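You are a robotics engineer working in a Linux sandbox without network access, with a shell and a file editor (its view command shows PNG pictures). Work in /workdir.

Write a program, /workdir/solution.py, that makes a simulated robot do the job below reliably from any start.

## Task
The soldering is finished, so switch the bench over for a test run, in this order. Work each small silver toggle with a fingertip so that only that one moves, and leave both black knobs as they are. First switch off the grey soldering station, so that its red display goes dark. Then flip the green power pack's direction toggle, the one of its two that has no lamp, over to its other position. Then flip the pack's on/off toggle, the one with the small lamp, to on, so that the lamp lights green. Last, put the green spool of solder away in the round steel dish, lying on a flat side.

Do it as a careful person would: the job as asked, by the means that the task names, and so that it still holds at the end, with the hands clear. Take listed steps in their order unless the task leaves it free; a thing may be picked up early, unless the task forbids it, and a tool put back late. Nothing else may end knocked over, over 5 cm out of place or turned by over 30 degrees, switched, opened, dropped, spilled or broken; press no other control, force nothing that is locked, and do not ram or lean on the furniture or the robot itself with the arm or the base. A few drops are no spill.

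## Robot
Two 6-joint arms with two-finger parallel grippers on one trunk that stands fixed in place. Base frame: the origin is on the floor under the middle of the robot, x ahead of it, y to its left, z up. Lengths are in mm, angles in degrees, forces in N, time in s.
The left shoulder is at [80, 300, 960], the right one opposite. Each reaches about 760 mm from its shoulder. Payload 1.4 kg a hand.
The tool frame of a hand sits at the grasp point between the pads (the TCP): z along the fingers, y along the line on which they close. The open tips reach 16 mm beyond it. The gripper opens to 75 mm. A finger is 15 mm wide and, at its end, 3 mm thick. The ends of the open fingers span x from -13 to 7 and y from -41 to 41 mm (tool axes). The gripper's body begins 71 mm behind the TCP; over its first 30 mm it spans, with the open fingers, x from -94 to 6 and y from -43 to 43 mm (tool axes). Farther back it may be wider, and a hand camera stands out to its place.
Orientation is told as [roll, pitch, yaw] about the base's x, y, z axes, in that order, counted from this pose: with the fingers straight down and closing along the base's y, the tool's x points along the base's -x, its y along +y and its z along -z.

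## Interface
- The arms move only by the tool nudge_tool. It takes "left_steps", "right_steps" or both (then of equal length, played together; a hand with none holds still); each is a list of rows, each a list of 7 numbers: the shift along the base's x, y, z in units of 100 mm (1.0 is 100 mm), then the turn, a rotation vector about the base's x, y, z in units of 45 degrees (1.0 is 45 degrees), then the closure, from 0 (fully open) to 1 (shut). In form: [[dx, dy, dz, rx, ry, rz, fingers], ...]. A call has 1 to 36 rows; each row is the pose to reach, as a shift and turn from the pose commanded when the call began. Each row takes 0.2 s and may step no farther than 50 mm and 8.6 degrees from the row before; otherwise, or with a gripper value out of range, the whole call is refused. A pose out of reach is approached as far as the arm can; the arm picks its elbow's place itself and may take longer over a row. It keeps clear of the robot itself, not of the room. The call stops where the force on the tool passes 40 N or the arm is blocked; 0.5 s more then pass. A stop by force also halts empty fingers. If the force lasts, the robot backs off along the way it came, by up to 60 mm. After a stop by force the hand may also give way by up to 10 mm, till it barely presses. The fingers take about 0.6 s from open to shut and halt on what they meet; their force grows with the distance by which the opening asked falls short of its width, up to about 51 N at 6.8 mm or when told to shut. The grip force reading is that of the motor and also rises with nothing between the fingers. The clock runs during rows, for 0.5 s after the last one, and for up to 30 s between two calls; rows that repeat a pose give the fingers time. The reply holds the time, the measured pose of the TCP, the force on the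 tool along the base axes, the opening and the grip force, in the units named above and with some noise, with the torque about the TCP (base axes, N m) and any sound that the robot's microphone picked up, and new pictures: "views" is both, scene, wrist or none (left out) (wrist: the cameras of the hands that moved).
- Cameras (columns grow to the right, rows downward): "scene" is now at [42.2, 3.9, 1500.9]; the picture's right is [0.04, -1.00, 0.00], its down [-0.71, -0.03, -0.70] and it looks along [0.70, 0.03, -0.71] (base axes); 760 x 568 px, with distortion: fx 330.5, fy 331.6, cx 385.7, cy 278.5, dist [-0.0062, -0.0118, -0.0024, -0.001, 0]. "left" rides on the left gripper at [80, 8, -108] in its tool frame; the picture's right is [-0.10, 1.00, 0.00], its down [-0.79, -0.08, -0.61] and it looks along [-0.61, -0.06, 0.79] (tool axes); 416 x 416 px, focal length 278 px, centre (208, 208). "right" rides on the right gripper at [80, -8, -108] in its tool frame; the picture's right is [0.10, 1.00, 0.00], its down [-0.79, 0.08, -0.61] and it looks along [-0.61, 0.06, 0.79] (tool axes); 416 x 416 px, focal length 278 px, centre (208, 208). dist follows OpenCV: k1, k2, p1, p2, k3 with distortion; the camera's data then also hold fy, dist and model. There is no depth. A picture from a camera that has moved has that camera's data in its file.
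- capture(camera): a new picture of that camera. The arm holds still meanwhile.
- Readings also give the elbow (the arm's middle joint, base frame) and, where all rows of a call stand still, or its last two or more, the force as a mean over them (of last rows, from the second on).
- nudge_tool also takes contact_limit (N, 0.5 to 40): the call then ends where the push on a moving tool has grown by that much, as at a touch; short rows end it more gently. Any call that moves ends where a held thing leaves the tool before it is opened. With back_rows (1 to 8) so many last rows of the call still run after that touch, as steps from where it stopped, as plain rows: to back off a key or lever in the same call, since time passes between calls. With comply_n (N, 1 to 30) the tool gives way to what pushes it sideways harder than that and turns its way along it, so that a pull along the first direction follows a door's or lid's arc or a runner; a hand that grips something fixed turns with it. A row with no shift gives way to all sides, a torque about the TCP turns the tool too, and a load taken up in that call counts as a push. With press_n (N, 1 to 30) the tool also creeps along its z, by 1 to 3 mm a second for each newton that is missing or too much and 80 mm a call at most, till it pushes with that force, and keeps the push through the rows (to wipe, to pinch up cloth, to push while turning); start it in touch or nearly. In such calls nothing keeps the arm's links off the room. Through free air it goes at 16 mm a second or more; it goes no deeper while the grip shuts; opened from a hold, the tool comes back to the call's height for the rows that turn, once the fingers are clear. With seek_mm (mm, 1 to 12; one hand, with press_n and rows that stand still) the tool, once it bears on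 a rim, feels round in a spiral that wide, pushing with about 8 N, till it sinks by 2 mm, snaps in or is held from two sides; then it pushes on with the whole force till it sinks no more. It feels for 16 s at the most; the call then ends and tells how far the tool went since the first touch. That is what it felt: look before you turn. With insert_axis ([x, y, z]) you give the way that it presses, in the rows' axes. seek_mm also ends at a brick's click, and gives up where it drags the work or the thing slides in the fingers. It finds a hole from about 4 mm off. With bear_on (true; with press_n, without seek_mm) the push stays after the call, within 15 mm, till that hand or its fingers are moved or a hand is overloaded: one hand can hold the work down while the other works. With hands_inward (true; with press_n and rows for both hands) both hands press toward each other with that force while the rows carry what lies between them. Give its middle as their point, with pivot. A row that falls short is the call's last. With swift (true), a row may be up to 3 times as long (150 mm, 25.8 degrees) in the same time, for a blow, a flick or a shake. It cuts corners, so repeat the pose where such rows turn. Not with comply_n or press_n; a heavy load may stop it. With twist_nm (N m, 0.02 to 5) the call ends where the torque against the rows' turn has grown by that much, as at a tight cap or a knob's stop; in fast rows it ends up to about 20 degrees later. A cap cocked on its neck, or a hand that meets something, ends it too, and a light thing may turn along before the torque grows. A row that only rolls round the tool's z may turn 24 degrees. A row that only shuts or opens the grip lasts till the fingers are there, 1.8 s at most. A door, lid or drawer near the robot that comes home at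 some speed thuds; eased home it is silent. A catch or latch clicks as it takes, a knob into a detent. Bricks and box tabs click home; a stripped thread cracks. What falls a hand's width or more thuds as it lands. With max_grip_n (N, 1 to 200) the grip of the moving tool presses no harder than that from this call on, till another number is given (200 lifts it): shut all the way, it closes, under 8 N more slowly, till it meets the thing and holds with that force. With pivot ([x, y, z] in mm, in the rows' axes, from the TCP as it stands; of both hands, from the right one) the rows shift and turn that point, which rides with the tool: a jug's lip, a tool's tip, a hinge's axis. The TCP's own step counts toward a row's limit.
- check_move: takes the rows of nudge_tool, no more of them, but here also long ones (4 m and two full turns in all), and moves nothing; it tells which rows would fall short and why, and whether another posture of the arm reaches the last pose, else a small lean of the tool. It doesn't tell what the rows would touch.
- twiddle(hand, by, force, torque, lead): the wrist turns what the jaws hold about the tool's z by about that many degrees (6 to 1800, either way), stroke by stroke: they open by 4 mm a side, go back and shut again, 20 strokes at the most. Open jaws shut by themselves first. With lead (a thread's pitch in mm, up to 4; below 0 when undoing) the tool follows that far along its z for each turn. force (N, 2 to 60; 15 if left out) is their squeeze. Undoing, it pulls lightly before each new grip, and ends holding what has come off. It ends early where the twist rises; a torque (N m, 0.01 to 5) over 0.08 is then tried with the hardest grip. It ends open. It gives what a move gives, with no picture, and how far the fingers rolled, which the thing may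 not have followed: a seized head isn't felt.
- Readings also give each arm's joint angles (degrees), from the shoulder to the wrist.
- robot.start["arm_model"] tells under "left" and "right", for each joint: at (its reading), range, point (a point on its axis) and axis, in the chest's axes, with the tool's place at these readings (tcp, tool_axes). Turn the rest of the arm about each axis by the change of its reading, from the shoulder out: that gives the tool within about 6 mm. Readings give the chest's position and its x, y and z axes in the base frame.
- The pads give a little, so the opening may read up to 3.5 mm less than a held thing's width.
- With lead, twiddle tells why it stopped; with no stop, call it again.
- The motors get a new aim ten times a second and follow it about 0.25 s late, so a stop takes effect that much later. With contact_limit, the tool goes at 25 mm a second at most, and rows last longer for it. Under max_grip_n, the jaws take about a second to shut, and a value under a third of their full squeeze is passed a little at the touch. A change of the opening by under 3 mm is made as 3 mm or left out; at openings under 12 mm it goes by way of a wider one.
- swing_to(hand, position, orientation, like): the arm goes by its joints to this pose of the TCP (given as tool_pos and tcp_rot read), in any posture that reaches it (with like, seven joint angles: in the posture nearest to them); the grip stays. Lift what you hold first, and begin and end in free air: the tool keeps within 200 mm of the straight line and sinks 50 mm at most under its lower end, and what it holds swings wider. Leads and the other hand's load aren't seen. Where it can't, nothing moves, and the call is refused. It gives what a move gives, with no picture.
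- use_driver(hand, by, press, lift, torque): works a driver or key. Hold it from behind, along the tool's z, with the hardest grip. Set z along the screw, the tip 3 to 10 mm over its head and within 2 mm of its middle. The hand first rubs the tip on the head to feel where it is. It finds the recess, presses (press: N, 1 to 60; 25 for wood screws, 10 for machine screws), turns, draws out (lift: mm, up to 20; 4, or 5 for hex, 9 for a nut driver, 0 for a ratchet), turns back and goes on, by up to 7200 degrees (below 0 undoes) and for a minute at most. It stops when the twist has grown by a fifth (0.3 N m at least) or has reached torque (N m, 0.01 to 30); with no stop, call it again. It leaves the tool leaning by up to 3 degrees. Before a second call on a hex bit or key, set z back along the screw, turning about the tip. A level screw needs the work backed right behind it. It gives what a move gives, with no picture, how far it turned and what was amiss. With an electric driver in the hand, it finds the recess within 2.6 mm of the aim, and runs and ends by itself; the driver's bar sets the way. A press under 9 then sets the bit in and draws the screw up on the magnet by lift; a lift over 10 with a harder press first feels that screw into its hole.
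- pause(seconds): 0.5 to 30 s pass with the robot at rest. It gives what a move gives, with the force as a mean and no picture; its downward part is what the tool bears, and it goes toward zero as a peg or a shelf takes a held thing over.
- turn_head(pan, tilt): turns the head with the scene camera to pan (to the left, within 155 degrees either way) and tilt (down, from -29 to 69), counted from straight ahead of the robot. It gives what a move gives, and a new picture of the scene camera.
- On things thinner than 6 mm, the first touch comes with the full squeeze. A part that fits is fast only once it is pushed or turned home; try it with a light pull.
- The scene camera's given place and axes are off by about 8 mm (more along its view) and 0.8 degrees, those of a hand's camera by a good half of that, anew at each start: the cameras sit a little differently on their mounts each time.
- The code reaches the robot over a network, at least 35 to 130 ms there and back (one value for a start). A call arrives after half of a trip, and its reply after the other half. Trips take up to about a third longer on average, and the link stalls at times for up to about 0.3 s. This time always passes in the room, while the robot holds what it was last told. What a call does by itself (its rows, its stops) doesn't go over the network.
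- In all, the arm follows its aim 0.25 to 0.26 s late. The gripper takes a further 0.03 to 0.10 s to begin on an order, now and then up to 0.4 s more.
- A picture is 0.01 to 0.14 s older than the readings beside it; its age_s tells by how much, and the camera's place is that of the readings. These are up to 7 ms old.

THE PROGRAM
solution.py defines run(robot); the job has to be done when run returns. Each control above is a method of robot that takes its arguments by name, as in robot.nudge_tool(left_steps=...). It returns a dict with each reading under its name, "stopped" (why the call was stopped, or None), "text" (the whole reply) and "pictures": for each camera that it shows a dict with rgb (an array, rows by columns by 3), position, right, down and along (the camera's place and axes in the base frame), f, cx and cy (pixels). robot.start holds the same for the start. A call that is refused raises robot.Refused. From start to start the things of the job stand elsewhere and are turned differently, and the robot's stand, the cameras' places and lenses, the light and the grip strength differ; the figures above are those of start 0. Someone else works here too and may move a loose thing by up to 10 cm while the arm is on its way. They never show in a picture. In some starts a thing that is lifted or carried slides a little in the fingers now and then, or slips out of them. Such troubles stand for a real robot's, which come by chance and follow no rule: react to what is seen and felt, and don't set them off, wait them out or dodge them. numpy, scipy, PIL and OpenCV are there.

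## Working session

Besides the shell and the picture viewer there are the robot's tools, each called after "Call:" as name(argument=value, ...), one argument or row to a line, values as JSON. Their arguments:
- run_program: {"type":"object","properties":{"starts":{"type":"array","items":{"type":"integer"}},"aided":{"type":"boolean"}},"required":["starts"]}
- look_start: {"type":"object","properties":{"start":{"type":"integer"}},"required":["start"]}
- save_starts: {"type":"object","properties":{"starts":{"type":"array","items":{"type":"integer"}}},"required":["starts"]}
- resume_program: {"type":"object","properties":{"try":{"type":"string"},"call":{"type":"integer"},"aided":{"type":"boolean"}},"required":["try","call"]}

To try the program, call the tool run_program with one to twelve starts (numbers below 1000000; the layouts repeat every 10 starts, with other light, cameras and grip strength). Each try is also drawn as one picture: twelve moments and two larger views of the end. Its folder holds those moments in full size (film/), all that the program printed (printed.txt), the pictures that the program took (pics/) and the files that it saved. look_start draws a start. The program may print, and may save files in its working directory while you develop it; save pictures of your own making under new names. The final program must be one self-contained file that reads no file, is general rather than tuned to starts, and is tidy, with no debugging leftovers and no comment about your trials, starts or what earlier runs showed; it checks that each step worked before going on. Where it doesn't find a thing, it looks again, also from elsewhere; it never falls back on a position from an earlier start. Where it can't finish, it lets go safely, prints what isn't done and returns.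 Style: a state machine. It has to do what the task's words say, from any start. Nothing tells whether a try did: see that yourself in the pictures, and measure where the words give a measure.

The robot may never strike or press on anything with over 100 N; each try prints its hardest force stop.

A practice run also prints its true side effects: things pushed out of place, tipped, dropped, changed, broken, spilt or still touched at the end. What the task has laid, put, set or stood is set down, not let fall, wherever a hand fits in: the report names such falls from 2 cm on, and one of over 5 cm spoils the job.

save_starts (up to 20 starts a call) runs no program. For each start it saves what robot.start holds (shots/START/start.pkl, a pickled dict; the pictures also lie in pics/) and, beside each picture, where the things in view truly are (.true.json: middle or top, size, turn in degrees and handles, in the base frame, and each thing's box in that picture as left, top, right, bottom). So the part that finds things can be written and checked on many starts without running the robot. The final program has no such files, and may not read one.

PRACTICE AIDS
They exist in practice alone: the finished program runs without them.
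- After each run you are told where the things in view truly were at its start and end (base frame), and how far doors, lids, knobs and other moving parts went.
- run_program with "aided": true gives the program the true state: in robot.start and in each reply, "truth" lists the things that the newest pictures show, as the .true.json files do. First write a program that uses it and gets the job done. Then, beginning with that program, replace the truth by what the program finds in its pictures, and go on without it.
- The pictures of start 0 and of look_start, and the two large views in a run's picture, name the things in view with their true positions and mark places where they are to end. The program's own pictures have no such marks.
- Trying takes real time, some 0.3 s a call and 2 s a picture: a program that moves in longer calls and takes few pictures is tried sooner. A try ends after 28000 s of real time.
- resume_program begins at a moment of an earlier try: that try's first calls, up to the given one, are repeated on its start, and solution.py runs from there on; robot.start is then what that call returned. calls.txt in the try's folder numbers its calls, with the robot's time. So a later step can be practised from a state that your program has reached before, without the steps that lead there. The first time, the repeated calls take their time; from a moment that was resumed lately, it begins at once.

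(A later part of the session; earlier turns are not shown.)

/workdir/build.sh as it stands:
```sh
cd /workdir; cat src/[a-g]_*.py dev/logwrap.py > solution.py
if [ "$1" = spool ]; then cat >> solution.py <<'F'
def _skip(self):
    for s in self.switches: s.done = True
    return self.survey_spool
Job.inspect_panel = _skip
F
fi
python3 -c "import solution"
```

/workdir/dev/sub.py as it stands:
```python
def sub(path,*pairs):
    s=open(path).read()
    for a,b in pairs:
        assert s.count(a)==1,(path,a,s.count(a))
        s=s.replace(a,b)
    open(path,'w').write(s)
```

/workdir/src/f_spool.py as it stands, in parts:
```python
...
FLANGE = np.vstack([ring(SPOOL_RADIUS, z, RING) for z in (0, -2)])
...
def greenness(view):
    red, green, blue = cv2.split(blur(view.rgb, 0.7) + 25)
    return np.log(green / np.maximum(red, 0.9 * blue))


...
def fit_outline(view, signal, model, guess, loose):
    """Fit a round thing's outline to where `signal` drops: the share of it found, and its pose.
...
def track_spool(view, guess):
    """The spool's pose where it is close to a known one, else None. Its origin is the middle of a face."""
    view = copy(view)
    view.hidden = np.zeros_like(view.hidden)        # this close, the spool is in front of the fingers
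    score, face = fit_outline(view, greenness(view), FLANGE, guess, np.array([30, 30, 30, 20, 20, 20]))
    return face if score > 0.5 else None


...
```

```bash
cd /workdir && python3 - <<'E'
import sys; sys.path.insert(0,'dev')
from sub import sub
sub('src/f_spool.py',
("""    score, face = fit_outline(view, greenness(view), FLANGE, guess, np.array([30, 30, 30, 20, 20, 20]))
    return face if score > 0.5 else None
""","""    signal = 2 * greenness(view)                    # and its green is faint in the hand's shadow
    score, face = fit_outline(view, signal, FLANGE, guess, np.array([30, 30, 30, 20, 20, 20]))
    return face if score > 0.75 else None
"""))
E
cat src/a_head.py src/c_arm.py src/d_hand.py; cat dev/offcentre.py
```

```text
"""Switch a model railway bench over from soldering to a test run.

Lengths are in mm and angles in degrees. A panel's frame has its origin in the
middle of its top plate, x along its lettering, y toward ON and z up.
"""
from copy import copy
from dataclasses import dataclass
from itertools import product

import cv2
import numpy as np
from scipy.optimize import least_squares, minimize
from scipy.spatial.transform import Rotation

UP = np.array([0.0, 0.0, 1.0])


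class Trouble(Exception):
    """A step could not be done; the text says why."""


# ---------------------------------------------------------------- geometry

def turn(vector):
    return Rotation.from_rotvec(vector, degrees=True).as_matrix()


def turn_between(start, end):
    return Rotation.from_matrix(end @ start.T).as_rotvec(degrees=True)


def ring(radius, z=0.0, count=36):
    a = np.linspace(0, 2 * np.pi, count, endpoint=False)
    return np.column_stack([radius * np.cos(a), radius * np.sin(a), np.full(count, z)])


@dataclass
class Pose:
    """A frame: its origin and its axes (as columns)."""
    p: np.ndarray
    R: np.ndarray

    def out(self, points):
        return np.asarray(points, float) @ self.R.T + self.p

    def into(self, points):
        return (np.asarray(points, float) - self.p) @ self.R

    def __matmul__(self, inner):
        left, _, right = np.linalg.svd(self.R @ inner.R)
        return Pose(self.out(inner.p), left @ right)

    def inverse(self):
        return Pose(-self.p @ self.R, self.R.T)

    def shifted(self, by):
        return Pose(self.p + by, self.R)

    def nudged(self, by):
        """Shifted by the first three numbers and turned by the last three."""
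        return Pose(self.p + by[:3], turn(by[3:]) @ self.R)

    @property
    def yaw(self):
        return np.degrees(np.arctan2(self.R[1, 0], self.R[0, 0]))


def level(position, yaw=0.0):
    return Pose(np.array(position, float), turn(UP * yaw))


class View:
    """A picture with its camera. `hidden` marks the pixels that the hand covers."""

    def __init__(self, picture, balance=1.0, pose=None):
        self.rgb = np.float32(np.asarray(picture["rgb"]) * balance)
        axes = np.column_stack([picture[k] for k in ("right", "down", "along")])
        self.pose = pose or Pose(np.array(picture["position"], float), axes)
        self.focal = np.array([picture["f"], picture.get("fy", picture["f"])])
        self.centre = np.array([picture["cx"], picture["cy"]]) - 0.5
        self.dist = np.array(picture.get("dist", np.zeros(5)), float)
        self.hidden = np.zeros(self.rgb.shape[:2], bool)

    def pixels(self, points):
        q = self.pose.into(points)
        x, y = np.moveaxis(q[..., :2] / np.maximum(q[..., 2:], 1.0), -1, 0)
        k1, k2, p1, p2, k3 = self.dist
        r = np.minimum(x * x + y * y, 3.0)
        gain = 1 + r * (k1 + r * (k2 + r * k3))
        return np.stack([x * gain + 2 * p1 * x * y + p2 * (r + 2 * x * x),
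                         y * gain + 2 * p2 * x * y + p1 * (r + 2 * y * y)], -1) * self.focal + self.centre

    def ray(self, pixel):
        """The line of sight through a pixel, per mm of depth."""
        flat = cv2.undistortPoints((np.reshape(pixel, (1, 1, 2)) - self.centre) / self.focal, np.eye(3), self.dist)
        return self.pose.R @ (*flat[0, 0], 1)

    def on_level(self, pixel, z):
        """Where the line of sight through a pixel meets the level plane at height z."""
        ray = self.ray(pixel)
        return self.pose.p + ray * (z - self.pose.p[2]) / min(ray[2], -1e-3)

    def read(self, image, pixels):
        """The values of an image at a grid of pixels, and which of these are in sight."""
        grid = np.float32(np.clip(pixels, -4000, 4000))
        return (cv2.remap(image, grid, None, cv2.INTER_LINEAR, borderMode=cv2.BORDER_REPLICATE),
                cv2.remap(np.uint8(~self.hidden), grid, None, cv2.INTER_NEAREST) > 0)

    def sample(self, image, points):
        return self.read(image, self.pixels(points))

    def hiding(self, points):
        """The same view, with all that lies behind the hull of these points hidden too."""
        covered, view = np.uint8(self.hidden), copy(self)
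        fill_hull(covered, self.pixels(points), 1)
        view.hidden = covered > 0
        return view


def blur(image, sigma):
    return cv2.GaussianBlur(image, (0, 0), sigma)


def white_balance(picture):
    """The gains that take a camera's colour cast out, from a picture of the mostly grey room."""
    rgb = blur(np.float32(picture["rgb"]), 1.5) + 1
    return np.median(rgb.mean(-1, keepdims=True) / rgb, axis=(0, 1))


def softened(misses):
    """Misses beyond 1 count for less and less."""
    return np.sign(misses) * np.sqrt(np.log1p(misses ** 2))


def fill_hull(image, pixels, value):
    hull = cv2.convexHull(np.int32(np.clip(pixels, -4000, 4000) * 16))
    cv2.fillConvexPoly(image, hull, value, shift=4)


# ---------------------------------------------------------------- the arms

FINGERS_DOWN = np.diag([-1.0, 1.0, -1.0])
TIP = np.array([6.0, 0.0, 16.0])        # the camera-side corner of the shut fingertips, tool frame
CAMERA = np.array([80.0, 0.0, -108.0])
OPEN_WIDTH = 75.0
MOVING_JOINTS = [0, 1, 3, 4, 5, 6]


def hand_axes(heading, dip, roll):
    """Fingers toward `heading`, `dip` below the level, and rolled about their own length."""
    return turn(UP * heading) @ turn((0, dip - 90, 0)) @ FINGERS_DOWN @ turn(UP * roll)


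def tool_at(position, axes, point=TIP):
    """The tool pose that puts a point of the hand at this position."""
    return Pose(np.asarray(position, float) - axes @ point, axes)


class Linkage:
    """Kinematics of one arm: a swivel, three pitch joints, a side bend and a roll."""

    def __init__(self, start, side):
        model = start["arm_model"][side]
        chest = Pose(np.array(start["chest position"]), np.array(start["chest axes"]).T)
        self.at, self.range, points, axes = (np.array(model[k])[MOVING_JOINTS]
                                             for k in ("at", "range", "point", "axis"))
        self.points = chest.out(points)
        self.axes = (axes / np.linalg.norm(axes, axis=1)[:, None]) @ chest.R.T
        self.tool = chest @ Pose(np.array(model["tcp"]), np.array(model["tool_axes"]).T)
        swivel, shoulder, elbow, wrist, bend, roll = self.points
        cross = roll + self.axes[5] * ((bend - roll) @ self.axes[5])
        self.cross = self.tool.into(cross)
        self.offset = np.linalg.norm((shoulder - swivel)[:2])
        self.links = np.linalg.norm([elbow - shoulder, wrist - elbow, cross - wrist], axis=1)
        self.signs = np.sign([self.axes[0, 2], 1, 1, 1, -self.axes[4] @ self.tool.R[:, 0],
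                              self.axes[5] @ self.tool.R[:, 2]])
        self.zero = self.at - self.signs * self.posture(self.tool)[0]

    def posture(self, pose):
        """The six angles that give this pose, and how much reach they leave to spare."""
        upper, fore, hand = self.links
        cross = pose.out(self.cross) - (*self.points[0, :2], self.points[1, 2])
        swivel = np.arctan2(cross[1], cross[0])
        c, s = np.cos(swivel), np.sin(swivel)
        x, y, z = (np.array([[c, s, 0], [-s, c, 0], [0, 0, 1]]) @ pose.R).T
        dip = np.arctan2(-z[2], z[0])
        out = np.hypot(*cross[:2]) - self.offset - hand * np.cos(dip)
        high = cross[2] + hand * np.sin(dip)
        span = np.hypot(out, high)
        flex = np.arccos(np.clip((span ** 2 - upper ** 2 - fore ** 2) / (2 * upper * fore), -1, 1))
        lift = np.arctan2(high, out) + np.arctan2(fore * np.sin(flex), upper + fore * np.cos(flex))
        under = np.array([-np.sin(dip), 0, -np.cos(dip)])
        angles = [swivel, -lift, flex, dip + lift - flex, np.arcsin(z[1]), np.arctan2(-y @ under, x @ under)]
        return np.degrees(angles), upper + fore - span

    def joints(self, pose):
        return self.zero + self.signs * self.posture(pose)[0]

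    def spare(self, pose):
        """Reach to spare (mm), and the room to the nearest joint stop (degrees)."""
        angles, reach = self.posture(pose)
        joints = self.zero + self.signs * angles
        return reach, min((joints - self.range[:, 0]).min(), (self.range[:, 1] - joints).min())

    def pose(self, joints):
        pose = self.tool
        for point, axis, change in reversed(list(zip(self.points, self.axes, joints - self.at))):
            R = turn(axis * change)
            pose = Pose(point - R @ point, R) @ pose
        return pose

    def bearing(self, position):
        x, y = (position - self.points[0])[:2]
        return np.degrees(np.arctan2(y, x))

    def arc(self, position, left=0.0, up=0.0):
        """The turns of swivel and shoulder that carry a point of the hand so far to the left and up."""
        radius = np.linalg.norm((position - self.points[0])[:2])
        return self.signs * np.degrees([left / radius, -up / (radius - self.offset), 0, 0, 0, 0])

    def swung(self, pose, left=0.0, up=0.0, point=TIP):
        return self.pose(self.joints(pose) + self.arc(pose.out(point), left, up))

    def eased(self, pose, spare):
        """This pose, or else the same fingertip position with the hand as much flatter as it takes."""
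        across = turn(UP * self.bearing(pose.p))[:, 1]
        for flatter in np.arange(0, 45, 0.25):
            candidate = tool_at(pose.out(TIP), turn(-across * flatter) @ pose.R)
            reach, room = self.spare(candidate)
            if reach > spare and room > 1.5:
                return candidate
        raise Trouble("it is out of the arm's reach")


class Arm:
    """One arm with its gripper and camera.

    Friction makes each joint trail its aim by its SLACK. So a move leads every joint by that
    much and takes the lead back at the end, which leaves the aim where the arm stands.
    """
    SLACK = np.array([0.18, 0.75, 0.15, 0.25, 0.25, 0.25])

    def __init__(self, robot, side):
        self.robot, self.side = robot, side
        self.linkage = Linkage(robot.start, side)
        self.read(robot.start)
        self.home = self.tool
        self.closure = 0.0
        self.mount = self.tool.inverse() @ View(robot.start["pictures"][side]).pose
        self.balance = white_balance(robot.start["pictures"][side])
        self.calibrated = False

    def read(self, reply):
        axes = Rotation.from_euler("xyz", reply[f"{self.side}_tcp_rot"], degrees=True).as_matrix()
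        self.tool = Pose(np.array(reply[f"{self.side}_tool_pos"], float), axes @ FINGERS_DOWN)
        self.joints = self.linkage.joints(self.tool)
        self.width = reply[f"{self.side}_grip_width"]

    def send(self, changes, **options):
        """Play rows that change the joints' aims by these angles."""
        origin = self.linkage.pose(self.joints)
        poses = [self.linkage.pose(self.joints + change) for change in changes]
        rows = [[*(pose.p - origin.p) / 100, *turn_between(origin.R, pose.R) / 45, self.closure] for pose in poses]
        reply = self.robot.nudge_tool(**{f"{self.side}_steps": np.array(rows).tolist()}, **options)
        self.read(reply)
        return reply

    def turn_joints(self, change, step, resumed=False):
        """Turn the joints in step, the hand by at most `step` mm a row and slower toward the end.

        With the elbow nearly straight, friction alone can read as a push that stops the arm. So
        there, a stop that leaves no force behind is followed by one slower go at the rest.
        """
        end = self.joints + change
        track = [self.linkage.pose(self.joints + k * change) for k in np.linspace(0, 1, 11)]
        rows = 10 * max(max(np.linalg.norm(a.p - b.p) / step, np.linalg.norm(turn_between(a.R, b.R)) / 6.5)
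                        for a, b in zip(track, track[1:]))
        if rows > 22:
            self.turn_joints(change / 2, step, resumed)
            return self.turn_joints(end - self.joints, step, resumed)
        strides = np.cumsum([0.5] + [1.0] * int(rows) + [0.6, 0.3, 0.1, 0.0])
        lead = self.SLACK * np.sign(change) * (np.abs(change) > 0.05)
        reply = self.send([lead, *(lead + np.outer(strides / strides[-1], change)), change])
        if reply["stopped"]:
            if (resumed or "force" not in reply["stopped"] or self.linkage.spare(self.tool)[0] > 20
                    or np.linalg.norm(reply[f"{self.side}_wrist_force"]) > 10):
                raise Trouble(reply["stopped"])
            self.turn_joints(end - self.joints, step / 2, resumed=True)

    def move(self, goal, step=30.0, spare=1.5):
        self.turn_joints(self.linkage.joints(self.linkage.eased(goal, spare)) - self.joints, step)

    def glide(self, goal):
        """Go one short leg straight toward a pose, at its height; return whether that was the last leg."""
        way = np.r_[goal.p - self.tool.p, turn_between(self.tool.R, goal.R)]
        legs = int(np.linalg.norm(way[:2]) / 100) + 1
        self.move(self.tool.nudged(way / (legs, legs, 1, legs, legs, legs)), step=20.0)
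        return legs == 1

    def rise(self, by):
        """Lift or lower the fingertips by the shoulder alone, with the rest of the arm held stiff."""
        self.turn_joints(self.linkage.arc(self.tool.out(TIP), up=by), step=10.0)

    def settle(self, height, within=2.0):
        """Bring the fingertips to this height."""
        for _ in range(5):
            miss = height - self.tool.out(TIP)[2]
            if abs(miss) < within:
                return
            self.rise(miss + 0.15 * max(-miss, 0))
            if miss < -12 and height - self.tool.out(TIP)[2] < miss + 2:
                self.rise(-miss)
                raise Trouble("something is under the fingers")

    def push(self, left=0.0, up=0.0):
        """Swing the aim of the stiff arm, whether the hand can follow or not; return the reply."""
        change = self.linkage.arc(self.tool.out(TIP), left, up)
        return self.send(np.outer(np.linspace(0, 1, int(abs(left) / 3 + abs(up) / 6) + 2)[1:], change))

    def grip(self, width, **options):
        self.closure = 1 - width / OPEN_WIDTH
        self.send(np.zeros((4, 6)), **options)

    def wait(self):
        self.read(self.robot.pause(seconds=0.5))

    def look(self):
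        self.wait()
        picture = self.robot.capture(camera=self.side)["pictures"][self.side]
        view = View(picture, self.balance, self.tool @ self.mount)
        view.hidden = hand_outline(view, self.tool, self.width)
        return view

# ---------------------------------------------------------------- the hand's own shape

def finger_points(width, behind):
    """Points round both fingers, at these distances behind their tips."""
    points = []
    for back, sign in product(behind, (-1, 1)):
        thick = np.interp(back, (0, 20, 70), (1.5, 7.5, 29))
        for x, y in product(np.linspace(TIP[0], -8 - 0.78 * back, 2 + int(back / 12)), (0, thick / 2, thick)):
            points.append((x, sign * (width / 2 + y), TIP[2] - back))
    return np.array(points)


def body_points(width):
    """Points round the gripper's body, its motor and its camera."""
    across = np.linspace(-1, 1, 9)
    points = [list(product(np.linspace(-94, 6, 9), across * 45, (-71, -86, -101))),
              list(product(np.linspace(-94, 6, 9), across * (width / 2 + 31), (-54, -80)))]
    points += [ring(radius, z, 12) + (-44, 0, 0) for z, radius in ((-125, 30), (-150, 30), (-180, 42), (-220, 45))]
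    points += [ring(radius, z, 8) + (88, 0, -118) for z, radius in ((-18, 10), (0, 22), (18, 10))]
    points += [np.linspace((0, 0, -122), (70, 0, -118), 5)]
    return np.vstack(points)


def hand_outline(view, tool, width):
    """The pixels of the hand's camera that its fingers and body cover."""
    covered = np.zeros(view.rgb.shape[:2], np.uint8)
    fingers = finger_points(width, (0, 20, 70))
    for sign in (-1, 1):
        fill_hull(covered, view.pixels(tool.out(fingers[fingers[:, 1] * sign >= 0])), 1)
    reach = max(45, width / 2 + 31)
    fill_hull(covered, view.pixels(tool.out(list(product((-94, 6), (-reach, reach), (-54, -95))))), 1)
    return cv2.dilate(covered, np.ones((5, 5))) > 0


def fingertip_pixel(grey, expected):
    """The end of the dark finger that points up the picture near this pixel, or None."""
    grey, zoom, tip = blur(grey, 0.6), 4, expected + (0, 15)
    for half in (55, 20):
        left, top = np.int32(tip) - half
        window = cv2.resize(grey[top:top + 2 * half, left:left + 2 * half], None,
                            fx=zoom, fy=zoom, interpolation=cv2.INTER_CUBIC)
        dark, light = np.percentile(window, (2, 70))
        _, parts = cv2.connectedComponents(np.uint8(window < (dark + light) / 2))
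        root = parts[-1][parts[-1] > 0]
        if light < 1.4 * dark or not len(root):
            return None
        rows, columns = np.nonzero(parts == np.bincount(root).argmax())
        end = columns[rows < rows.min() + 3 * zoom]
        if rows.min() == 0 or np.ptp(end) > 9 * zoom:
            return None
        tip = (np.array([end.mean(), rows.min()]) + 0.5) / zoom - 0.5 + (left, top)
    return tip


def lift_clear(arm):
    """Raise the hand above all that stands on the bench."""
    lacking = arm.home.p[2] + 100 - arm.tool.p[2]
    if lacking > 10:
        arm.rise(lacking)


def calibrate(arm):
    """Learn where the camera sits on the hand, from the open fingertips against the pale bench.

    The palest of several pictures shows the fingers alone. Two fits in a row have to agree.
    """
    lift_clear(arm)
    arm.closure = 0.0
    tips = np.array([TIP + (0, sign * (OPEN_WIDTH / 2 + 1), 0) for sign in (-1, 1)])
    inward = -np.sign(arm.home.p[1])
    palest, earlier = 0, np.full(3, np.inf)
    for ahead, aside, dip in ((50, 0, 65), (80, 30, 65), (60, 60, 65), (100, 0, 65), (30, 90, 65), (110, 70, 65),
                              (60, 20, 78), (90, -30, 72), (70, 100, 78), (20, -40, 60)):
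        arm.move(Pose(arm.home.p + (ahead, aside * inward, 150), hand_axes(0, dip, 0)))
        view = arm.look()
        palest = np.maximum(palest, view.rgb.mean(-1))
        found = [fingertip_pixel(palest, pixel) for pixel in view.pixels(arm.tool.out(tips))]
        if any(pixel is None for pixel in found):
            continue
        fit = least_squares(lambda x: (view.pixels(arm.tool.out(tips - x)) - found).ravel(), np.zeros(3))
        if np.abs(fit.fun).max() < 2.5 and np.linalg.norm(fit.x) < 35 and np.linalg.norm(fit.x - earlier) < 1:
            arm.mount = arm.mount.shifted(fit.x)
            arm.calibrated = True
            return
        earlier = fit.x
    raise Trouble(f"the {arm.side} camera does not show the fingertips")


# ---------------------------------------------------------------- keeping clear

def risk(margin, wanted):
    """A cost that is 1 at the wanted margin and rises steeply below it."""
    return (wanted / margin) ** 2 if margin > 1 else wanted ** 2 * (3 - 2 * margin)


def gap_to_box(points, pose, panel):
    beyond = np.abs(pose.into(points) + UP * panel.size[2] / 2) - np.array(panel.size) / 2
    return np.linalg.norm(np.maximum(beyond, 0), axis=1) + np.minimum(beyond.max(1), 0)


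def gap_to_post(points, top, radius):
    """Distance to an upright cylinder, given the middle of its top."""
    beyond = np.column_stack([np.linalg.norm((points - top)[:, :2], axis=1) - radius, points[:, 2] - top[2]])
    return np.linalg.norm(np.maximum(beyond, 0), axis=1) + np.minimum(beyond.max(1), 0)


def gap_to_panels(points, placed, spared=None):
    """The least distance to the boxes, their knobs and every lever but the spared one."""
    gaps = []
    for panel, pose in placed:
        x, y, radius, top = panel.knob
        gaps += [gap_to_box(points, pose, panel), gap_to_post(points, pose.out((x, y, top)), radius)]
        for toggle, side in product(panel.toggles, (-1, 1)):
            if (panel.name, toggle) != spared:
                end = pose.out(panel.lever(toggle, side, [LEVER_LENGTH + LEVER_RADIUS])[0])
                gaps.append(gap_to_post(points, end, LEVER_RADIUS))
    return np.min(gaps)

import os as _os
_plan_rest, _set_down, _carry = Job.plan_rest, Job.set_down, Job.carry_spool
_ST = dict(first=True, fail=True, off=turn(UP * (int.from_bytes(_os.urandom(2), "big") % 360)) @ (26, 0, 0))
def _pr(self):
    goal = _plan_rest(self)
    return goal.shifted(_ST["off"] * np.clip(1 - abs(goal.R[:, 1] @ _ST["off"]) / 26 * 0.2, 0, 1)) if _ST["first"] else goal
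def set_down(self):
    if _ST["fail"]:
        _ST["fail"] = False
        if _ST["off"][0] > 0: raise Trouble("practice: put it back")
    nxt = _set_down(self)
    if _ST["first"]:
        _ST["first"], self.laid = False, False
        raise Trouble("practice: off centre %s" % _ST["off"])
    return nxt
Job.plan_rest, Job.set_down = _pr, set_down
```

```bash
cd /workdir && cat src/b_panel.py src/e_toggle.py
```

```text
# ---------------------------------------------------------------- the two control panels

LEVER_LENGTH, LEVER_RADIUS, LEVER_LEAN, LEVER_PIVOT = 19.5, 2.7, 20.0, 2.0
LAMP_HEIGHT = 2.0
RIM = 4.0                       # the case shows this wide round the plate
DRAWING_SCALE = 4               # pixels per mm


@dataclass
class Panel:
    """What a control box looks like. Marks are (x, y, width, height) on its plate."""
    name: str
    size: tuple                 # length, width and height of the case
    colours: dict
    labels: dict
    brand: tuple
    toggles: dict
    knob: tuple                 # x, y, radius, height
    vantage: tuple              # for a close look: the fingertips' place (outward, left, up), dip and roll
    lamp: tuple = None
    display: tuple = None

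    def __post_init__(self):
        self.half = np.array(self.size[:2]) / 2
        self.screws = [(*((self.half - 2 * RIM) * s), 3.2, 3.2) for s in product((-1, 1), repeat=2)]
        self.drawing = self.draw()
        self.marks = [*self.labels.values(), self.brand, *[(x, y, 8, 8) for x, y, _, _ in self.screws]]
        if self.lamp:
            self.marks.append(self.lamp)
        if self.display:
            x, y, width, height = self.display
            self.marks += [(x + side * width / 2, y - height / 2, 8, 10) for side in (-1, 1)]

    def draw(self):
        """The top of the box, seen from above, with y growing downward."""
        canvas = np.empty((*(2 * self.half[::-1] * DRAWING_SCALE).astype(int), 3), np.float32)
        canvas[:] = self.colours["case"]

        def paint(mark, colour, shape=np.ones((2, 2))):
            size = np.int32(np.round(np.array(mark[2:]) * DRAWING_SCALE))
            x, y = np.int32(np.round((mark[:2] + self.half) * DRAWING_SCALE - size / 2))
            cover = cv2.resize(np.float32(shape[::-1]), size, interpolation=cv2.INTER_AREA)
            area = canvas[y:y + size[1], x:x + size[0]]
            area += cover[..., None] * (self.colours[colour] - area)

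        disc = cv2.circle(np.zeros((201, 201)), (100, 100), 100, 1, -1)
        paint((0, 0, *(2 * self.half - 2 * RIM)), "plate")
        for text, mark in self.labels.items():
            paint(mark, "ink", lettering(text))
        paint(self.brand, "brand")
        for mark in self.screws:
            paint(mark, "metal", disc)
        for x, y in self.toggles.values():
            paint((x, y, 10, 10), "metal", disc)
        x, y, radius, _ = self.knob
        paint((x, y, 2 * radius, 2 * radius), "knob", disc)
        if self.lamp:
            paint(self.lamp, "lamp", disc)
        if self.display:
            paint(self.display, "display")
        return canvas

    def lever(self, toggle, side, along):
        """Points on the axis of a lever that leans toward +y (side 1) or -y (side -1)."""
        lean = np.radians(LEVER_LEAN * side)
        return (*self.toggles[toggle], LEVER_PIVOT) + np.outer(along, (0, np.sin(lean), np.cos(lean)))


def lettering(text):
    sheet = np.zeros((120, 80 * len(text)), np.uint8)
    cv2.putText(sheet, text, (10, 95), cv2.FONT_HERSHEY_SIMPLEX, 3, 1, 11)
    x, y, w, h = cv2.boundingRect(sheet)
    return sheet[y:y + h, x:x + w]


PACK = Panel(
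    "power pack", (170, 110, 52),
    colours=dict(case=(45, 75, 68), plate=(205, 205, 200), ink=(60, 60, 60), brand=(150, 90, 85),
                 metal=(140, 140, 145), knob=(40, 40, 42), lamp=(35, 55, 40)),
    labels={"ON": (-60, 7, 14, 6.8), "OFF": (-60, -35, 19, 6.8), "LEFT": (-29, 7, 21.5, 6.2),
            "RIGHT": (-29, -35, 21.5, 5), "SLOW": (4.8, 21.7, 17.5, 4.2), "HALF": (54.2, 21.7, 17, 4.2),
            "STOP": (5.4, -26, 17.2, 4.4), "FULL": (55, -26, 17, 4.4), "12 V DC 1 A": (31, -45, 53, 6.5)},
    brand=(-44.5, 40.7, 40, 10), lamp=(-60, 24, 9, 9),
    toggles={"power": (-60, -14), "direction": (-29, -14)}, knob=(30, -2, 21, 20), vantage=((-100, 0, 75), 55, 0))

STATION = Panel(
    "soldering station", (115, 130, 70),
    colours=dict(case=(115, 120, 130), plate=(72, 75, 84), ink=(215, 215, 215), brand=(175, 175, 180),
                 metal=(150, 150, 155), knob=(30, 30, 32), display=(110, 25, 25)),
    labels={"ON": (-39, -1, 14.5, 7), "OFF": (-38, -45, 18, 7), "C": (39.5, 32, 6.5, 7.5),
            "50 W": (29, 53, 20, 6), "250": (-5.3, -1.3, 11, 4.4), "150": (-3.8, -37.3, 11, 4.4),
            "450": (34, -37.3, 11.5, 4.4)},
    brand=(-17, 53.5, 38.5, 8.5), display=(-0.5, 33.3, 54, 21.5),
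    toggles={"power": (-38, -23)}, knob=(14, -20, 16, 20), vantage=((-105, -20, 90), 27, -105))


def paleness(rgb):
    """Brightness, with strong colours counted as dark: lit or not, lamp and display look alike."""
    chroma = rgb.max(-1) - rgb.min(-1)
    return np.maximum(rgb.mean(-1) - 1.5 * np.maximum(chroma - 30, 0), 15).astype(np.float32)


def search_panel(view, panel, frames, reach, cell):
    """Slide the panel's drawing over each frame's plane. Gives (score, pose) for each, the best first."""
    def channels(rgb):
        return np.dstack([np.log(rgb.mean(-1) + 25), 1.5 * np.log((rgb[..., 0] + 40) / (rgb[..., 1] + 40))])

    def detail(image, seen):
        seen = np.float32(seen)[..., None].repeat(2, -1)
        fine, broad = (blur(image * seen, s / cell) / (blur(seen, s / cell) + 1e-4) for s in (1.8, 12))
        return (fine - broad) * seen

    small = cv2.resize(panel.drawing, np.int32(2 * panel.half / cell), interpolation=cv2.INTER_AREA)
    model = detail(channels(small), np.ones(small.shape[:2]))
    model /= np.linalg.norm(model)
    steps = int(reach / cell)
    x, y = np.meshgrid(*[(np.arange(n + 2 * steps) - (n - 1) / 2 - steps) * cell for n in model.shape[1::-1]])
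    grid, image, fits = np.dstack([x, y, 0 * x]), channels(view.rgb), []
    for frame in frames:
        found = detail(*view.sample(image, frame.out(grid)))
        energy = cv2.matchTemplate(found ** 2, np.ones_like(model), cv2.TM_CCORR)
        scores = cv2.matchTemplate(found, model, cv2.TM_CCORR) / np.sqrt(energy + 0.005 * model.size)
        _, score, _, at = cv2.minMaxLoc(scores)
        fits.append((score, frame @ level((*(np.array(at) - steps) * cell, 0))))
    return sorted(fits, key=lambda fit: -fit[0])


def spot_panel(view, panel, near, heights):
    """The rough, level pose of a panel in a view of the whole bench; or None."""
    def frames(place, heights, yaws):
        return [level(view.on_level(view.pixels(place), z), yaw) for z, yaw in product(heights, yaws)]

    _, rough = search_panel(view, panel, frames(near, heights, range(0, 360, 10)), 420, 4)[0]
    if len(heights) > 1:
        heights = rough.p[2] + np.arange(-40, 41, 10)
    score, pose = search_panel(view, panel, frames(rough.p, heights, rough.yaw + np.arange(-8, 9, 2)), 30, 2)[0]
    return pose if score > 0.35 else None


def render_panel(view, panel, pose):
    """How the flat of the panel should look in this view, and where nothing stands before it."""
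    height, width = panel.drawing.shape[:2]
    corners = np.array(list(product((-1, 1), repeat=2)))
    source = (corners + 1) / 2 * (width, height) - 0.5
    target = view.pixels(pose.out(np.column_stack([corners * panel.half, np.zeros(4)])))
    warp = cv2.getPerspectiveTransform(np.float32(source), np.float32(target * 3 + 1))
    size = np.array(view.rgb.shape[1::-1])
    layers = np.dstack([paleness(panel.drawing), np.ones((height, width), np.float32)])
    image, inside = cv2.split(cv2.resize(cv2.warpPerspective(layers, warp, size * 3), size,
                                         interpolation=cv2.INTER_AREA))
    free = np.uint8((inside > 0.99) & ~view.hidden)
    x, y, radius, top = panel.knob
    fill_hull(free, view.pixels(pose.out(np.vstack([ring(radius + 1), ring(radius, top + 1)]) + (x, y, 0))), 0)
    return blur(image, 0.6) / (blur(inside, 0.6) + 1e-4), free


def match_marks(view, panel, pose, slack):
    """Look for each mark within `slack` pixels of its expected place.

    Gives (point, pixel) for those found, and the number of marks that should be in sight.
    """
    image = np.pad(blur(paleness(view.rgb), 0.5), slack, mode="edge")
    model, free = render_panel(view, panel, pose)
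    matches, in_sight = [], 0
    for x, y, w, h in panel.marks:
        box = [(x + sx * (w / 2 + 2.5), y + sy * (h / 2 + 2.5), 0) for sx, sy in product((-1, 1), repeat=2)]
        outline = view.pixels(pose.out(box))
        mask = np.zeros_like(free)
        fill_hull(mask, outline, 1)
        mask &= free
        if mask.sum() < max(40, 0.45 * cv2.contourArea(cv2.convexHull(np.float32(outline)))):
            continue
        in_sight += 1
        left, top, width, height = cv2.boundingRect(mask)
        patch = np.s_[top:top + height, left:left + width]
        window = image[top:top + height + 2 * slack, left:left + width + 2 * slack]
        scores = cv2.matchTemplate(window, model[patch], cv2.TM_CCOEFF_NORMED, mask=mask[patch])
        scores = np.nan_to_num(scores, nan=0, posinf=0, neginf=0)
        _, score, _, (i, j) = cv2.minMaxLoc(scores)
        if score > 0.5 and 0 < min(i, j) and max(i, j) < 2 * slack:
            shift = np.array([i + peak(scores[j, i - 1:i + 2]), j + peak(scores[j - 1:j + 2, i])]) - slack
            matches.append(((x, y, 0), view.pixels(pose.out((x, y, 0))) + shift))
    return matches, in_sight


def peak(three):
    a, b, c = three
    return 0.5 * (a - c) / min(a - 2 * b + c, -1e-6)


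def track_panel(view, panel, guess, tilt):
    """Fit the panel's marks, from a close guess: how many agree (0 where too few do), and the pose."""
    x = np.zeros(6)
    for slack in (12, 6, 3):
        matches, in_sight = match_marks(view, panel, guess.nudged(x), slack)
        if len(matches) < 4:
            return 0, None
        points, pixels = map(np.array, zip(*matches))

        def misses(x):
            return view.pixels(guess.nudged(x).out(points)) - pixels

        for scale in (slack / 3, 0.6):
            x = least_squares(lambda x: np.r_[softened(misses(x).ravel() / scale), x[:3] / 30, x[3:] / tilt], x).x
    good = points[np.linalg.norm(misses(x), axis=1) < 1.5]
    if len(good) < max(4, 0.5 * in_sight) or np.ptp(good[:, :2], axis=0).min() < 25:
        return 0, None
    return len(good), guess.nudged(x)


def find_panel(view, panel, guess, tilt):
    """The panel's exact pose in a close view, or None. The guess may be some centimetres and `tilt` degrees off."""
    rough = [guess]
    for farther in np.geomspace(0.8, 1.25, 11):
        frames = [Pose(view.pose.p + (guess.p - view.pose.p) * farther, turn(UP * yaw) @ guess.R)
                  for yaw in np.linspace(-1.5, 1.5, 5) * tilt]
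        rough.append(search_panel(view, panel, frames, 60, 2)[0][1])
    return max((track_panel(view, panel, pose, tilt) for pose in rough), key=lambda fit: fit[0])[1]


def colours_at(view, pose, mark, share, height=0.0):
    """Colours from the middle `share` of a mark; Trouble where too little of it is in sight."""
    x, y, w, h = mark
    steps = np.linspace(-0.5, 0.5, 15) * share
    grid = [[(x + u * w, y + v * h, height) for u in steps] for v in steps]
    colours, seen = view.sample(view.rgb, pose.out(grid))
    if seen.mean() < 0.8:
        raise Trouble("its light is out of sight")
    return colours[seen]


def display_is_lit(view, pose):
    red, green, _ = colours_at(view, pose, STATION.display, 0.85).T
    return np.mean((red > 100) & (red > 1.4 * green)) > 0.04


def lamp_is_lit(view, pose):
    """Lit, the lamp's top outshines the white plate beside it; unlit, it is dark green."""
    x, y, width, height = PACK.lamp
    lamp = colours_at(view, pose, PACK.lamp, 0.5, LAMP_HEIGHT)
    plate = colours_at(view, pose, (x + 1.5 * width, y, width, height), 0.9)
    return np.median(lamp[:, 1]) > 0.75 * np.median(plate[:, 1])


def lean_of(view, panel, pose, toggle):
    """The side (1 or -1) to which a lever leans: where its outline stands out on the plain plate."""
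    grey = blur(view.rgb.mean(-1), 0.8)
    edges = np.hypot(*np.gradient(grey))
    strength = {}
    for side in (-1, 1):
        axis = panel.lever(toggle, side, (14, LEVER_LENGTH + LEVER_RADIUS))
        shaft = axis[:, None] + ring(LEVER_RADIUS + 0.5, count=8)
        mask = np.zeros(grey.shape, np.uint8)
        fill_hull(mask, view.pixels(pose.out(shaft.reshape(-1, 3))), 1)
        strength[side] = cv2.mean(edges, mask & ~view.hidden)[0]
    side = max(strength, key=strength.get)
    if not strength[side] > 1.5 * strength[-side] > 0:
        raise Trouble(f"it cannot be seen which way the {toggle} toggle leans")
    return side


# ---------------------------------------------------------------- flipping a toggle

@dataclass
class Switch:
    """One toggle to flip, toward +y (side 1) or -y (side -1) of its panel; side 0 is not yet known."""
    task: str
    panel: Panel
    toggle: str
    side: int
    light_shows_done: callable = None
    done: bool = False
    higher: float = 0.0         # where to take the lever, as strokes that failed suggest

    def check(self, view, pose):
        if self.light_shows_done:
            self.done = self.light_shows_done(view, pose)
        else:
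            lean = lean_of(view, self.panel, pose, self.toggle)
            self.side = self.side or -lean
            self.done = lean == self.side


class Stroke:
    """A fingertip's sweep across one lever.

    The arm is held stiff and only swivels. Its posture is the hand's turn aside, its dip and
    its roll, and how far the tip reaches past the lever's shaft. With the gripper open, the
    lower finger alone does the work and the hand rides higher.
    """
    START, CONTACT, END = -19.0, -4.0, 14.0         # along the stroke, from the lever's pivot

    def __init__(self, linkage, switch, pose, width, posture):
        self.linkage, self.width, self.posture = linkage, width, posture
        aside, self.dip, roll, self.past = posture
        (x, y), side = switch.panel.toggles[switch.toggle], switch.side
        bearing = linkage.bearing(pose.out((x, y, 0)))
        axes = hand_axes(bearing + aside, self.dip, roll)
        leftward = turn(UP * bearing)[:, 1]
        self.way = np.sign(leftward @ pose.R[:, 1] * side)
        self.finger = TIP - (0, np.sign(axes[2, 1]) * (width / 2 + 1.5) * bool(width), 0)
        # A steep finger has to cross the shaft farther below the ball; less far where the sweep slants outward.
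        height = 16.5 + axes[2, 2] * (3.3 - 5 * self.way * leftward @ pose.R[:, 0]) + switch.higher
        self.contact = pose.out((x, y + side * self.CONTACT, height)) + self.past * axes[:, 2]
        self.tool = tool_at(self.contact, axes, self.finger)
        self.facing = axes[:, 0] @ pose.R[:, 1] * side

    def tool_for(self, along, above=0.0, beyond=0.0):
        """The tool's pose with the fingertip so far past the lever's pivot, over its track and beyond it."""
        outward = turn(UP * self.linkage.bearing(self.contact))[:, 0]
        return self.linkage.swung(self.tool.shifted(outward * beyond), self.way * (along - self.CONTACT), above,
                                  self.finger)

    def progress(self, tool):
        """Where the fingertip is: beyond its track, along it, and above it."""
        finger, shoulder = tool.out(self.finger), (*self.linkage.points[0, :2], self.linkage.points[1, 2])
        radius = np.linalg.norm(self.contact - shoulder)
        swing = np.radians(self.linkage.bearing(finger) - self.linkage.bearing(self.contact))
        return np.array([np.linalg.norm(finger - shoulder) - radius,
                         self.CONTACT + self.way * radius * swing, (finger - self.contact)[2]])

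    def will_catch(self, tool):
        """Whether a sweep from here takes the lever below its ball, and with enough of the finger."""
        beyond, along, above = self.progress(tool)
        c, s = np.cos(np.radians(self.dip)), np.sin(np.radians(self.dip))
        return (along < self.START + 8 and -3 < beyond * s + above * c < 2.7
                and 3.5 < self.past + beyond * c - above * s < 13)


def plan_stroke(linkage, placed, switch, earlier=None):
    """The best stroke: in easy reach, clear of all else, flat, and with the fingers' straight edge leading."""
    panel, pose = placed[switch.panel.name]
    clouds = {width: np.vstack([finger_points(width, np.arange(20, 71, 10)), body_points(width)])
              for width in (0.0, OPEN_WIDTH)}

    def cost(posture, width):
        stroke = Stroke(linkage, switch, pose, width, posture)
        reach, room = linkage.spare(stroke.tool)
        cloud, ahead = stroke.tool.out(clouds[width]), pose.R[:, 1] * switch.side
        swept = np.vstack([cloud + ahead * (along - stroke.CONTACT) for along in (stroke.START, 0, stroke.END)])
        gap = gap_to_panels(swept, placed.values(), (panel.name, switch.toggle))
        camera_height = (stroke.tool.out(CAMERA) - stroke.contact)[2]
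        return (risk(reach, 8) + risk(gap, 5) + risk(room, 3) + risk(camera_height, 18) + (stroke.dip / 70) ** 2
                + 0.2 * (stroke.past - 7.5) ** 2 + 6 * (1 - stroke.facing) + 0.4 * bool(width))

    if earlier:
        posture, width = earlier.posture, earlier.width
    else:
        options = [((aside, dip, roll, 7.5), width) for aside, dip, roll, width in
                   product((-15, 0, 15), range(0, 72, 6), (-100, -90, -70, 70, 90, 100), clouds)
                   if dip < 30 or not width]
        posture, width = min(options, key=lambda option: cost(*option))
    simplex = posture + np.vstack([np.zeros(4), np.diag((4, 3, 5, -1))])
    best = minimize(cost, posture, (width,), "Nelder-Mead", options=dict(initial_simplex=simplex, maxfev=150))
    if best.fun > 30:
        raise Trouble(f"the {panel.name}'s toggle is out of reach")
    return Stroke(linkage, switch, pose, width, best.x)
```

```bash
cd /workdir && sh build.sh spool && cat dev/offcentre.py >> solution.py && python3 -c "import solution" && echo ok
```

```text
ok
```

Call:
run_program(
  starts=[1,11,21,0],
)

```text
start 1: the program ran to its end; ended at 329 s after 187 calls; force stops 0; side effects: none; picture: runs/041_start1/film.png
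truly, at the start (base frame, mm): spool of solder middle [563.0, -305.0, 866.0], turned 66.0 degrees; parts dish top [570.0, -175.0, 864.0], turned 0.0 degrees; power pack cord middle [538.0, 298.0, 863.0]; power pack plug middle [520.0, 448.0, 960.0], turned 0.0 degrees; steel parts dish middle [570.0, -175.0, 871.0], turned 0.0 degrees; soldering station cord middle [690.0, 303.0, 862.0]; red feeder wire middle [546.0, 3.0, 854.0]; steel gluing weight middle [700.0, -150.0, 860.0], turned 0.0 degrees; power pack middle [640.0, 60.0, 876.0], turned 0.0 degrees; black feeder wire middle [568.0, -4.0, 854.0]; throttle knob middle [670.0, 58.0, 911.0], turned to 0.0 degrees (shut 0.0, open 270.0); brown box van middle [700.0, -69.0, 869.0], turned 0.0 degrees; medium track section middle [780.0, -215.0, 851.0], turned 0.0 degrees
truly, at the end (base frame, mm): soldering station switch middle [797.0, 61.0, 932.0], turned to 40.0 degrees (shut 0.0, open 40.0); direction switch middle [611.0, 42.0, 914.0], turned to -0.0 degrees (shut 0.0, open 40.0); power pack switch middle [580.0, 42.0, 914.0], turned to -0.0 degrees (shut 0.0, open 40.0); spool of solder middle [581.0, -123.0, 880.0], turned 82.0 degrees; parts dish top [574.0, -130.0, 864.0], turned 10.0 degrees; power pack cord middle [538.0, 298.0, 863.0]; steel parts dish middle [574.0, -130.0, 871.0], turned 10.0 degrees; soldering station cord middle [690.0, 303.0, 862.0]; power pack middle [640.0, 60.0, 876.0], turned 0.0 degrees; red feeder wire middle [546.0, 3.0, 854.0]; steel gluing weight middle [700.0, -150.0, 860.0], turned 0.0 degrees; throttle knob middle [670.0, 58.0, 911.0], turned to 0.0 degrees (shut 0.0, open 270.0); black feeder wire middle [568.0, -4.0, 854.0]; brown box van middle [700.0,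 -69.0, 869.0], turned 0.0 degrees; medium track section middle [780.0, -215.0, 851.0], turned 0.0 degrees
truly, parts that move: throttle knob turns from 0 (shut) to 270 (open) degrees: 0 at the start, 0 to 0 on the way, 0 at the end; soldering station switch turns from 0 (shut) to 40 (open) degrees: 40 at the start, 40 to 40 on the way, 40 at the end; temperature knob turns from 0 (shut) to 270 (open) degrees: 0 at the start, 0 to 0 on the way, 0 at the end; direction switch turns from 0 (shut) to 40 (open) degrees: -0 at the start, -0 to -0 on the way, -0 at the end; power pack switch turns from 0 (shut) to 40 (open) degrees: -0 at the start, -0 to -0 on the way, -0 at the end
Setback in set_down: practice: put it back
Setback in carry_spool: the hand's camera does not find the dish
Setback in set_down: practice: off centre [25.9 -1.8  0. ]
Setback in grip_spool: the spool is not between the fingers

start 11: the program ran to its end; ended at 150 s after 87 calls; force stops 0; side effects: none; picture: runs/041_start11/film.png
truly, at the start (base frame, mm): direction switch middle [611.0, 42.0, 914.0], turned to -0.0 degrees (shut 0.0, open 40.0); power pack switch middle [580.0, 42.0, 914.0], turned to -0.0 degrees (shut 0.0, open 40.0); spool of solder middle [563.0, -305.0, 866.0], turned 66.0 degrees; parts dish top [570.0, -175.0, 864.0], turned 0.0 degrees; power pack cord middle [538.0, 298.0, 863.0]; power pack plug middle [520.0, 448.0, 960.0], turned 0.0 degrees; steel parts dish middle [570.0, -175.0, 871.0], turned 0.0 degrees; soldering station cord middle [690.0, 303.0, 862.0]; red feeder wire middle [546.0, 3.0, 854.0]; steel gluing weight middle [700.0, -150.0, 860.0], turned 0.0 degrees; black feeder wire middle [568.0, -4.0, 854.0];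 power pack middle [640.0, 60.0, 876.0], turned 0.0 degrees; throttle knob middle [670.0, 58.0, 911.0], turned to 0.0 degrees (shut 0.0, open 270.0); brown box van middle [700.0, -69.0, 869.0], turned 0.0 degrees; medium track section middle [780.0, -215.0, 851.0], turned 0.0 degrees
truly, at the end (base frame, mm): soldering station switch middle [797.0, 61.0, 932.0], turned to 40.0 degrees (shut 0.0, open 40.0); direction switch middle [611.0, 42.0, 914.0], turned to -0.0 degrees (shut 0.0, open 40.0); power pack switch middle [580.0, 42.0, 914.0], turned to -0.0 degrees (shut 0.0, open 40.0); spool of solder middle [576.0, -169.0, 880.0], turned 59.0 degrees; parts dish top [570.0, -175.0, 864.0], turned 0.0 degrees; power pack cord middle [538.0, 298.0, 863.0]; steel parts dish middle [570.0, -175.0, 871.0], turned 0.0 degrees; soldering station cord middle [690.0, 303.0, 862.0]; power pack middle [640.0, 60.0, 876.0], turned 0.0 degrees; red feeder wire middle [546.0, 3.0, 854.0]; steel gluing weight middle [700.0, -150.0, 860.0], turned 0.0 degrees; black feeder wire middle [568.0, -4.0, 854.0]; throttle knob middle [670.0, 58.0, 911.0], turned to 0.0 degrees (shut 0.0, open 270.0); brown box van middle [700.0, -69.0, 869.0], turned 0.0 degrees; medium track section middle [780.0, -215.0, 851.0], turned 0.0 degrees
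truly, parts that move: direction switch turns from 0 (shut) to 40 (open) degrees: -0 at the start, -0 to -0 on the way, -0 at the end; power pack switch turns from 0 (shut) to 40 (open) degrees: -0 at the start, -0 to -0 on the way, -0 at the end; throttle knob turns from 0 (shut) to 270 (open) degrees: 0 at the start, 0 to 0 on the way, 0 at the end; soldering station switch turns from 0 (shut) to 40 (open) degrees: 40 at the start, 40 to 40 on the way, 40 at the end
Setback in set_down: practice: off centre [-19.3 -17.4   0. ]

start 21: the program ran to its end; ended at 155 s after 94 calls; force stops 0; side effects: none; picture: runs/041_start21/film.png
truly, at the start (base frame, mm): spool of solder middle [563.0, -305.0, 866.0], turned 66.0 degrees; parts dish top [570.0, -175.0, 864.0], turned 0.0 degrees; power pack cord middle [538.0, 298.0, 863.0]; power pack plug middle [520.0, 448.0, 960.0], turned 0.0 degrees; steel parts dish middle [570.0, -175.0, 871.0], turned 0.0 degrees; soldering station cord middle [690.0, 303.0, 862.0]; red feeder wire middle [546.0, 3.0, 854.0]; steel gluing weight middle [700.0, -150.0, 860.0], turned 0.0 degrees; black feeder wire middle [568.0, -4.0, 854.0]; power pack middle [640.0, 60.0, 876.0], turned 0.0 degrees; throttle knob middle [670.0, 58.0, 911.0], turned to 0.0 degrees (shut 0.0, open 270.0); brown box van middle [700.0, -69.0, 869.0], turned 0.0 degrees; medium track section middle [780.0, -215.0, 851.0], turned 0.0 degrees
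truly, at the end (base frame, mm): spool of solder middle [571.0, -166.0, 880.0], turned 85.0 degrees; parts dish top [570.0, -175.0, 864.0], turned 0.0 degrees; power pack cord middle [538.0, 298.0, 863.0]; steel parts dish middle [570.0, -175.0, 871.0], turned 0.0 degrees; soldering station cord middle [690.0, 303.0, 862.0]; power pack middle [640.0, 60.0, 876.0], turned 0.0 degrees; red feeder wire middle [546.0, 3.0, 854.0]; steel gluing weight middle [700.0, -150.0, 860.0], turned 0.0 degrees; black feeder wire middle [568.0, -4.0, 854.0]; throttle knob middle [670.0, 58.0, 911.0], turned to 0.0 degrees (shut 0.0, open 270.0); brown box van middle [700.0, -69.0, 869.0], turned 0.0 degrees; medium track section middle [780.0, -215.0, 851.0], turned 0.0 degrees
truly, parts that move: throttle knob turns from 0 (shut) to 270 (open) degrees: 0 at the start, 0 to 0 on the way, 0 at the end; soldering station switch turns from 0 (shut) to 40 (open) degrees: 40 at the start, 40 to 40 on the way, 40 at the end; temperature knob turns from 0 (shut) to 270 (open) degrees: 0 at the start, 0 to 0 on the way, 0 at the end
Setback in set_down: practice: off centre [-25.7   3.6   0. ]

start 0: the program ran to its end; ended at 381 s after 211 calls; force stops 0; side effects: none; picture: runs/041_start0/film.png
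truly, at the start (base frame, mm): power pack switch middle [580.0, 92.0, 914.0], turned to -0.0 degrees (shut 0.0, open 40.0); spool of solder middle [669.0, -273.0, 866.0], turned -41.0 degrees; parts dish top [554.0, -100.0, 864.0], turned 177.0 degrees; power pack cord middle [538.0, 348.0, 863.0]; steel parts dish middle [554.0, -100.0, 871.0], turned 177.0 degrees; red feeder wire middle [546.0, 53.0, 854.0]; soldering station cord middle [690.0, 353.0, 862.0]; black feeder wire middle [568.0, 46.0, 854.0]; power pack middle [640.0, 110.0, 876.0], turned 0.0 degrees; throttle knob middle [670.0, 108.0, 911.0], turned to 0.0 degrees (shut 0.0, open 270.0); steel gluing weight middle [700.0, -100.0, 860.0], turned 0.0 degrees; medium track section middle [780.0, -165.0, 851.0], turned 0.0 degrees; brown box van middle [700.0, -19.0, 869.0], turned 0.0 degrees
truly, at the end (base frame, mm): soldering station switch middle [797.0, 111.0, 932.0], turned to 40.0 degrees (shut 0.0, open 40.0); direction switch middle [611.0, 92.0, 914.0], turned to -0.0 degrees (shut 0.0, open 40.0); power pack switch middle [580.0, 92.0, 914.0], turned to -0.0 degrees (shut 0.0, open 40.0); spool of solder middle [568.0, -95.0, 880.0], turned 31.0 degrees; parts dish top [554.0, -100.0, 864.0], turned 178.0 degrees; power pack cord middle [538.0, 348.0, 863.0]; steel parts dish middle [554.0, -100.0, 871.0], turned 178.0 degrees; red feeder wire middle [546.0, 53.0, 854.0]; soldering station cord middle [690.0, 353.0, 862.0]; power pack middle [640.0, 110.0, 876.0], turned 0.0 degrees; black feeder wire middle [568.0, 46.0, 854.0]; throttle knob middle [670.0, 108.0, 911.0], turned to 0.0 degrees (shut 0.0, open 270.0); steel gluing weight middle [700.0, -100.0, 860.0], turned 0.0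 degrees; brown box van middle [700.0, -19.0, 869.0], turned 0.0 degrees; medium track section middle [780.0, -165.0, 851.0], turned 0.0 degrees
truly, parts that move: power pack switch turns from 0 (shut) to 40 (open) degrees: -0 at the start, -0 to -0 on the way, -0 at the end; throttle knob turns from 0 (shut) to 270 (open) degrees: 0 at the start, 0 to 0 on the way, 0 at the end; soldering station switch turns from 0 (shut) to 40 (open) degrees: 40 at the start, 40 to 40 on the way, 40 at the end; direction switch turns from 0 (shut) to 40 (open) degrees: -0 at the start, -0 to -0 on the way, -0 at the end
! stopped stopped in row 5 (right hand): the held thing left the tool; the commanded pose is now the
Setback in carry_spool: stopped in row 5 (right hand): the held thing left the tool; the commanded pose is now the measured one
Setback in grip_spool: the spool is not between the fingers
Setback in set_down: practice: put it back
Setback in set_down: practice: off centre [25.3  5.8  0. ]
```

```bash
cd /workdir && cat runs/041_start1/printed.txt | cut -c1-170 | head -230; ls runs/041_start1/pics | head -80 | tr '\n' ' '
```

```text
Setback in set_down: practice: put it back
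Setback in carry_spool: the hand's camera does not find the dish
Setback in set_down: practice: off centre [25.9 -1.8  0. ]
Setback in grip_spool: the spool is not between the fingers
000_left.json 000_left.png 000_right.json 000_right.png 000_scene.json 000_scene.png 001_scene.json 001_scene.png 010_scene.json 010_scene.png 014_right.json 014_right.png 017_right.json 017_right.png 021_right.json 021_right.png 025_right.json 025_right.png 028_right.json 028_right.png 033_right.json 033_right.png 038_right.json 038_right.png 045_right.json 045_right.png 048_right.json 048_right.png 052_right.json 052_right.png 071_scene.json 071_scene.png 075_right.json 075_right.png 078_right.json 078_right.png 082_right.json 082_right.png 087_right.json 087_right.png 090_right.json 090_right.png 096_right.json 096_right.png 100_right.json 100_right.png 118_scene.json 118_scene.png 121_right.json 121_right.png 125_right.json 125_right.png 128_right.json 128_right.png 133_right.json 133_right.png 137_right.json 137_right.png 143_right.json 143_right.png 146_right.json 146_right.png 150_right.json 150_right.png 164_scene.json 164_scene.png 167_right.json 167_right.png 170_right.json 170_right.png 174_right.json 174_right.png 178_right.json 178_right.png 185_scene.json 185_scene.png 188_right.json 188_right.png 191_right.json 191_right.png 
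```

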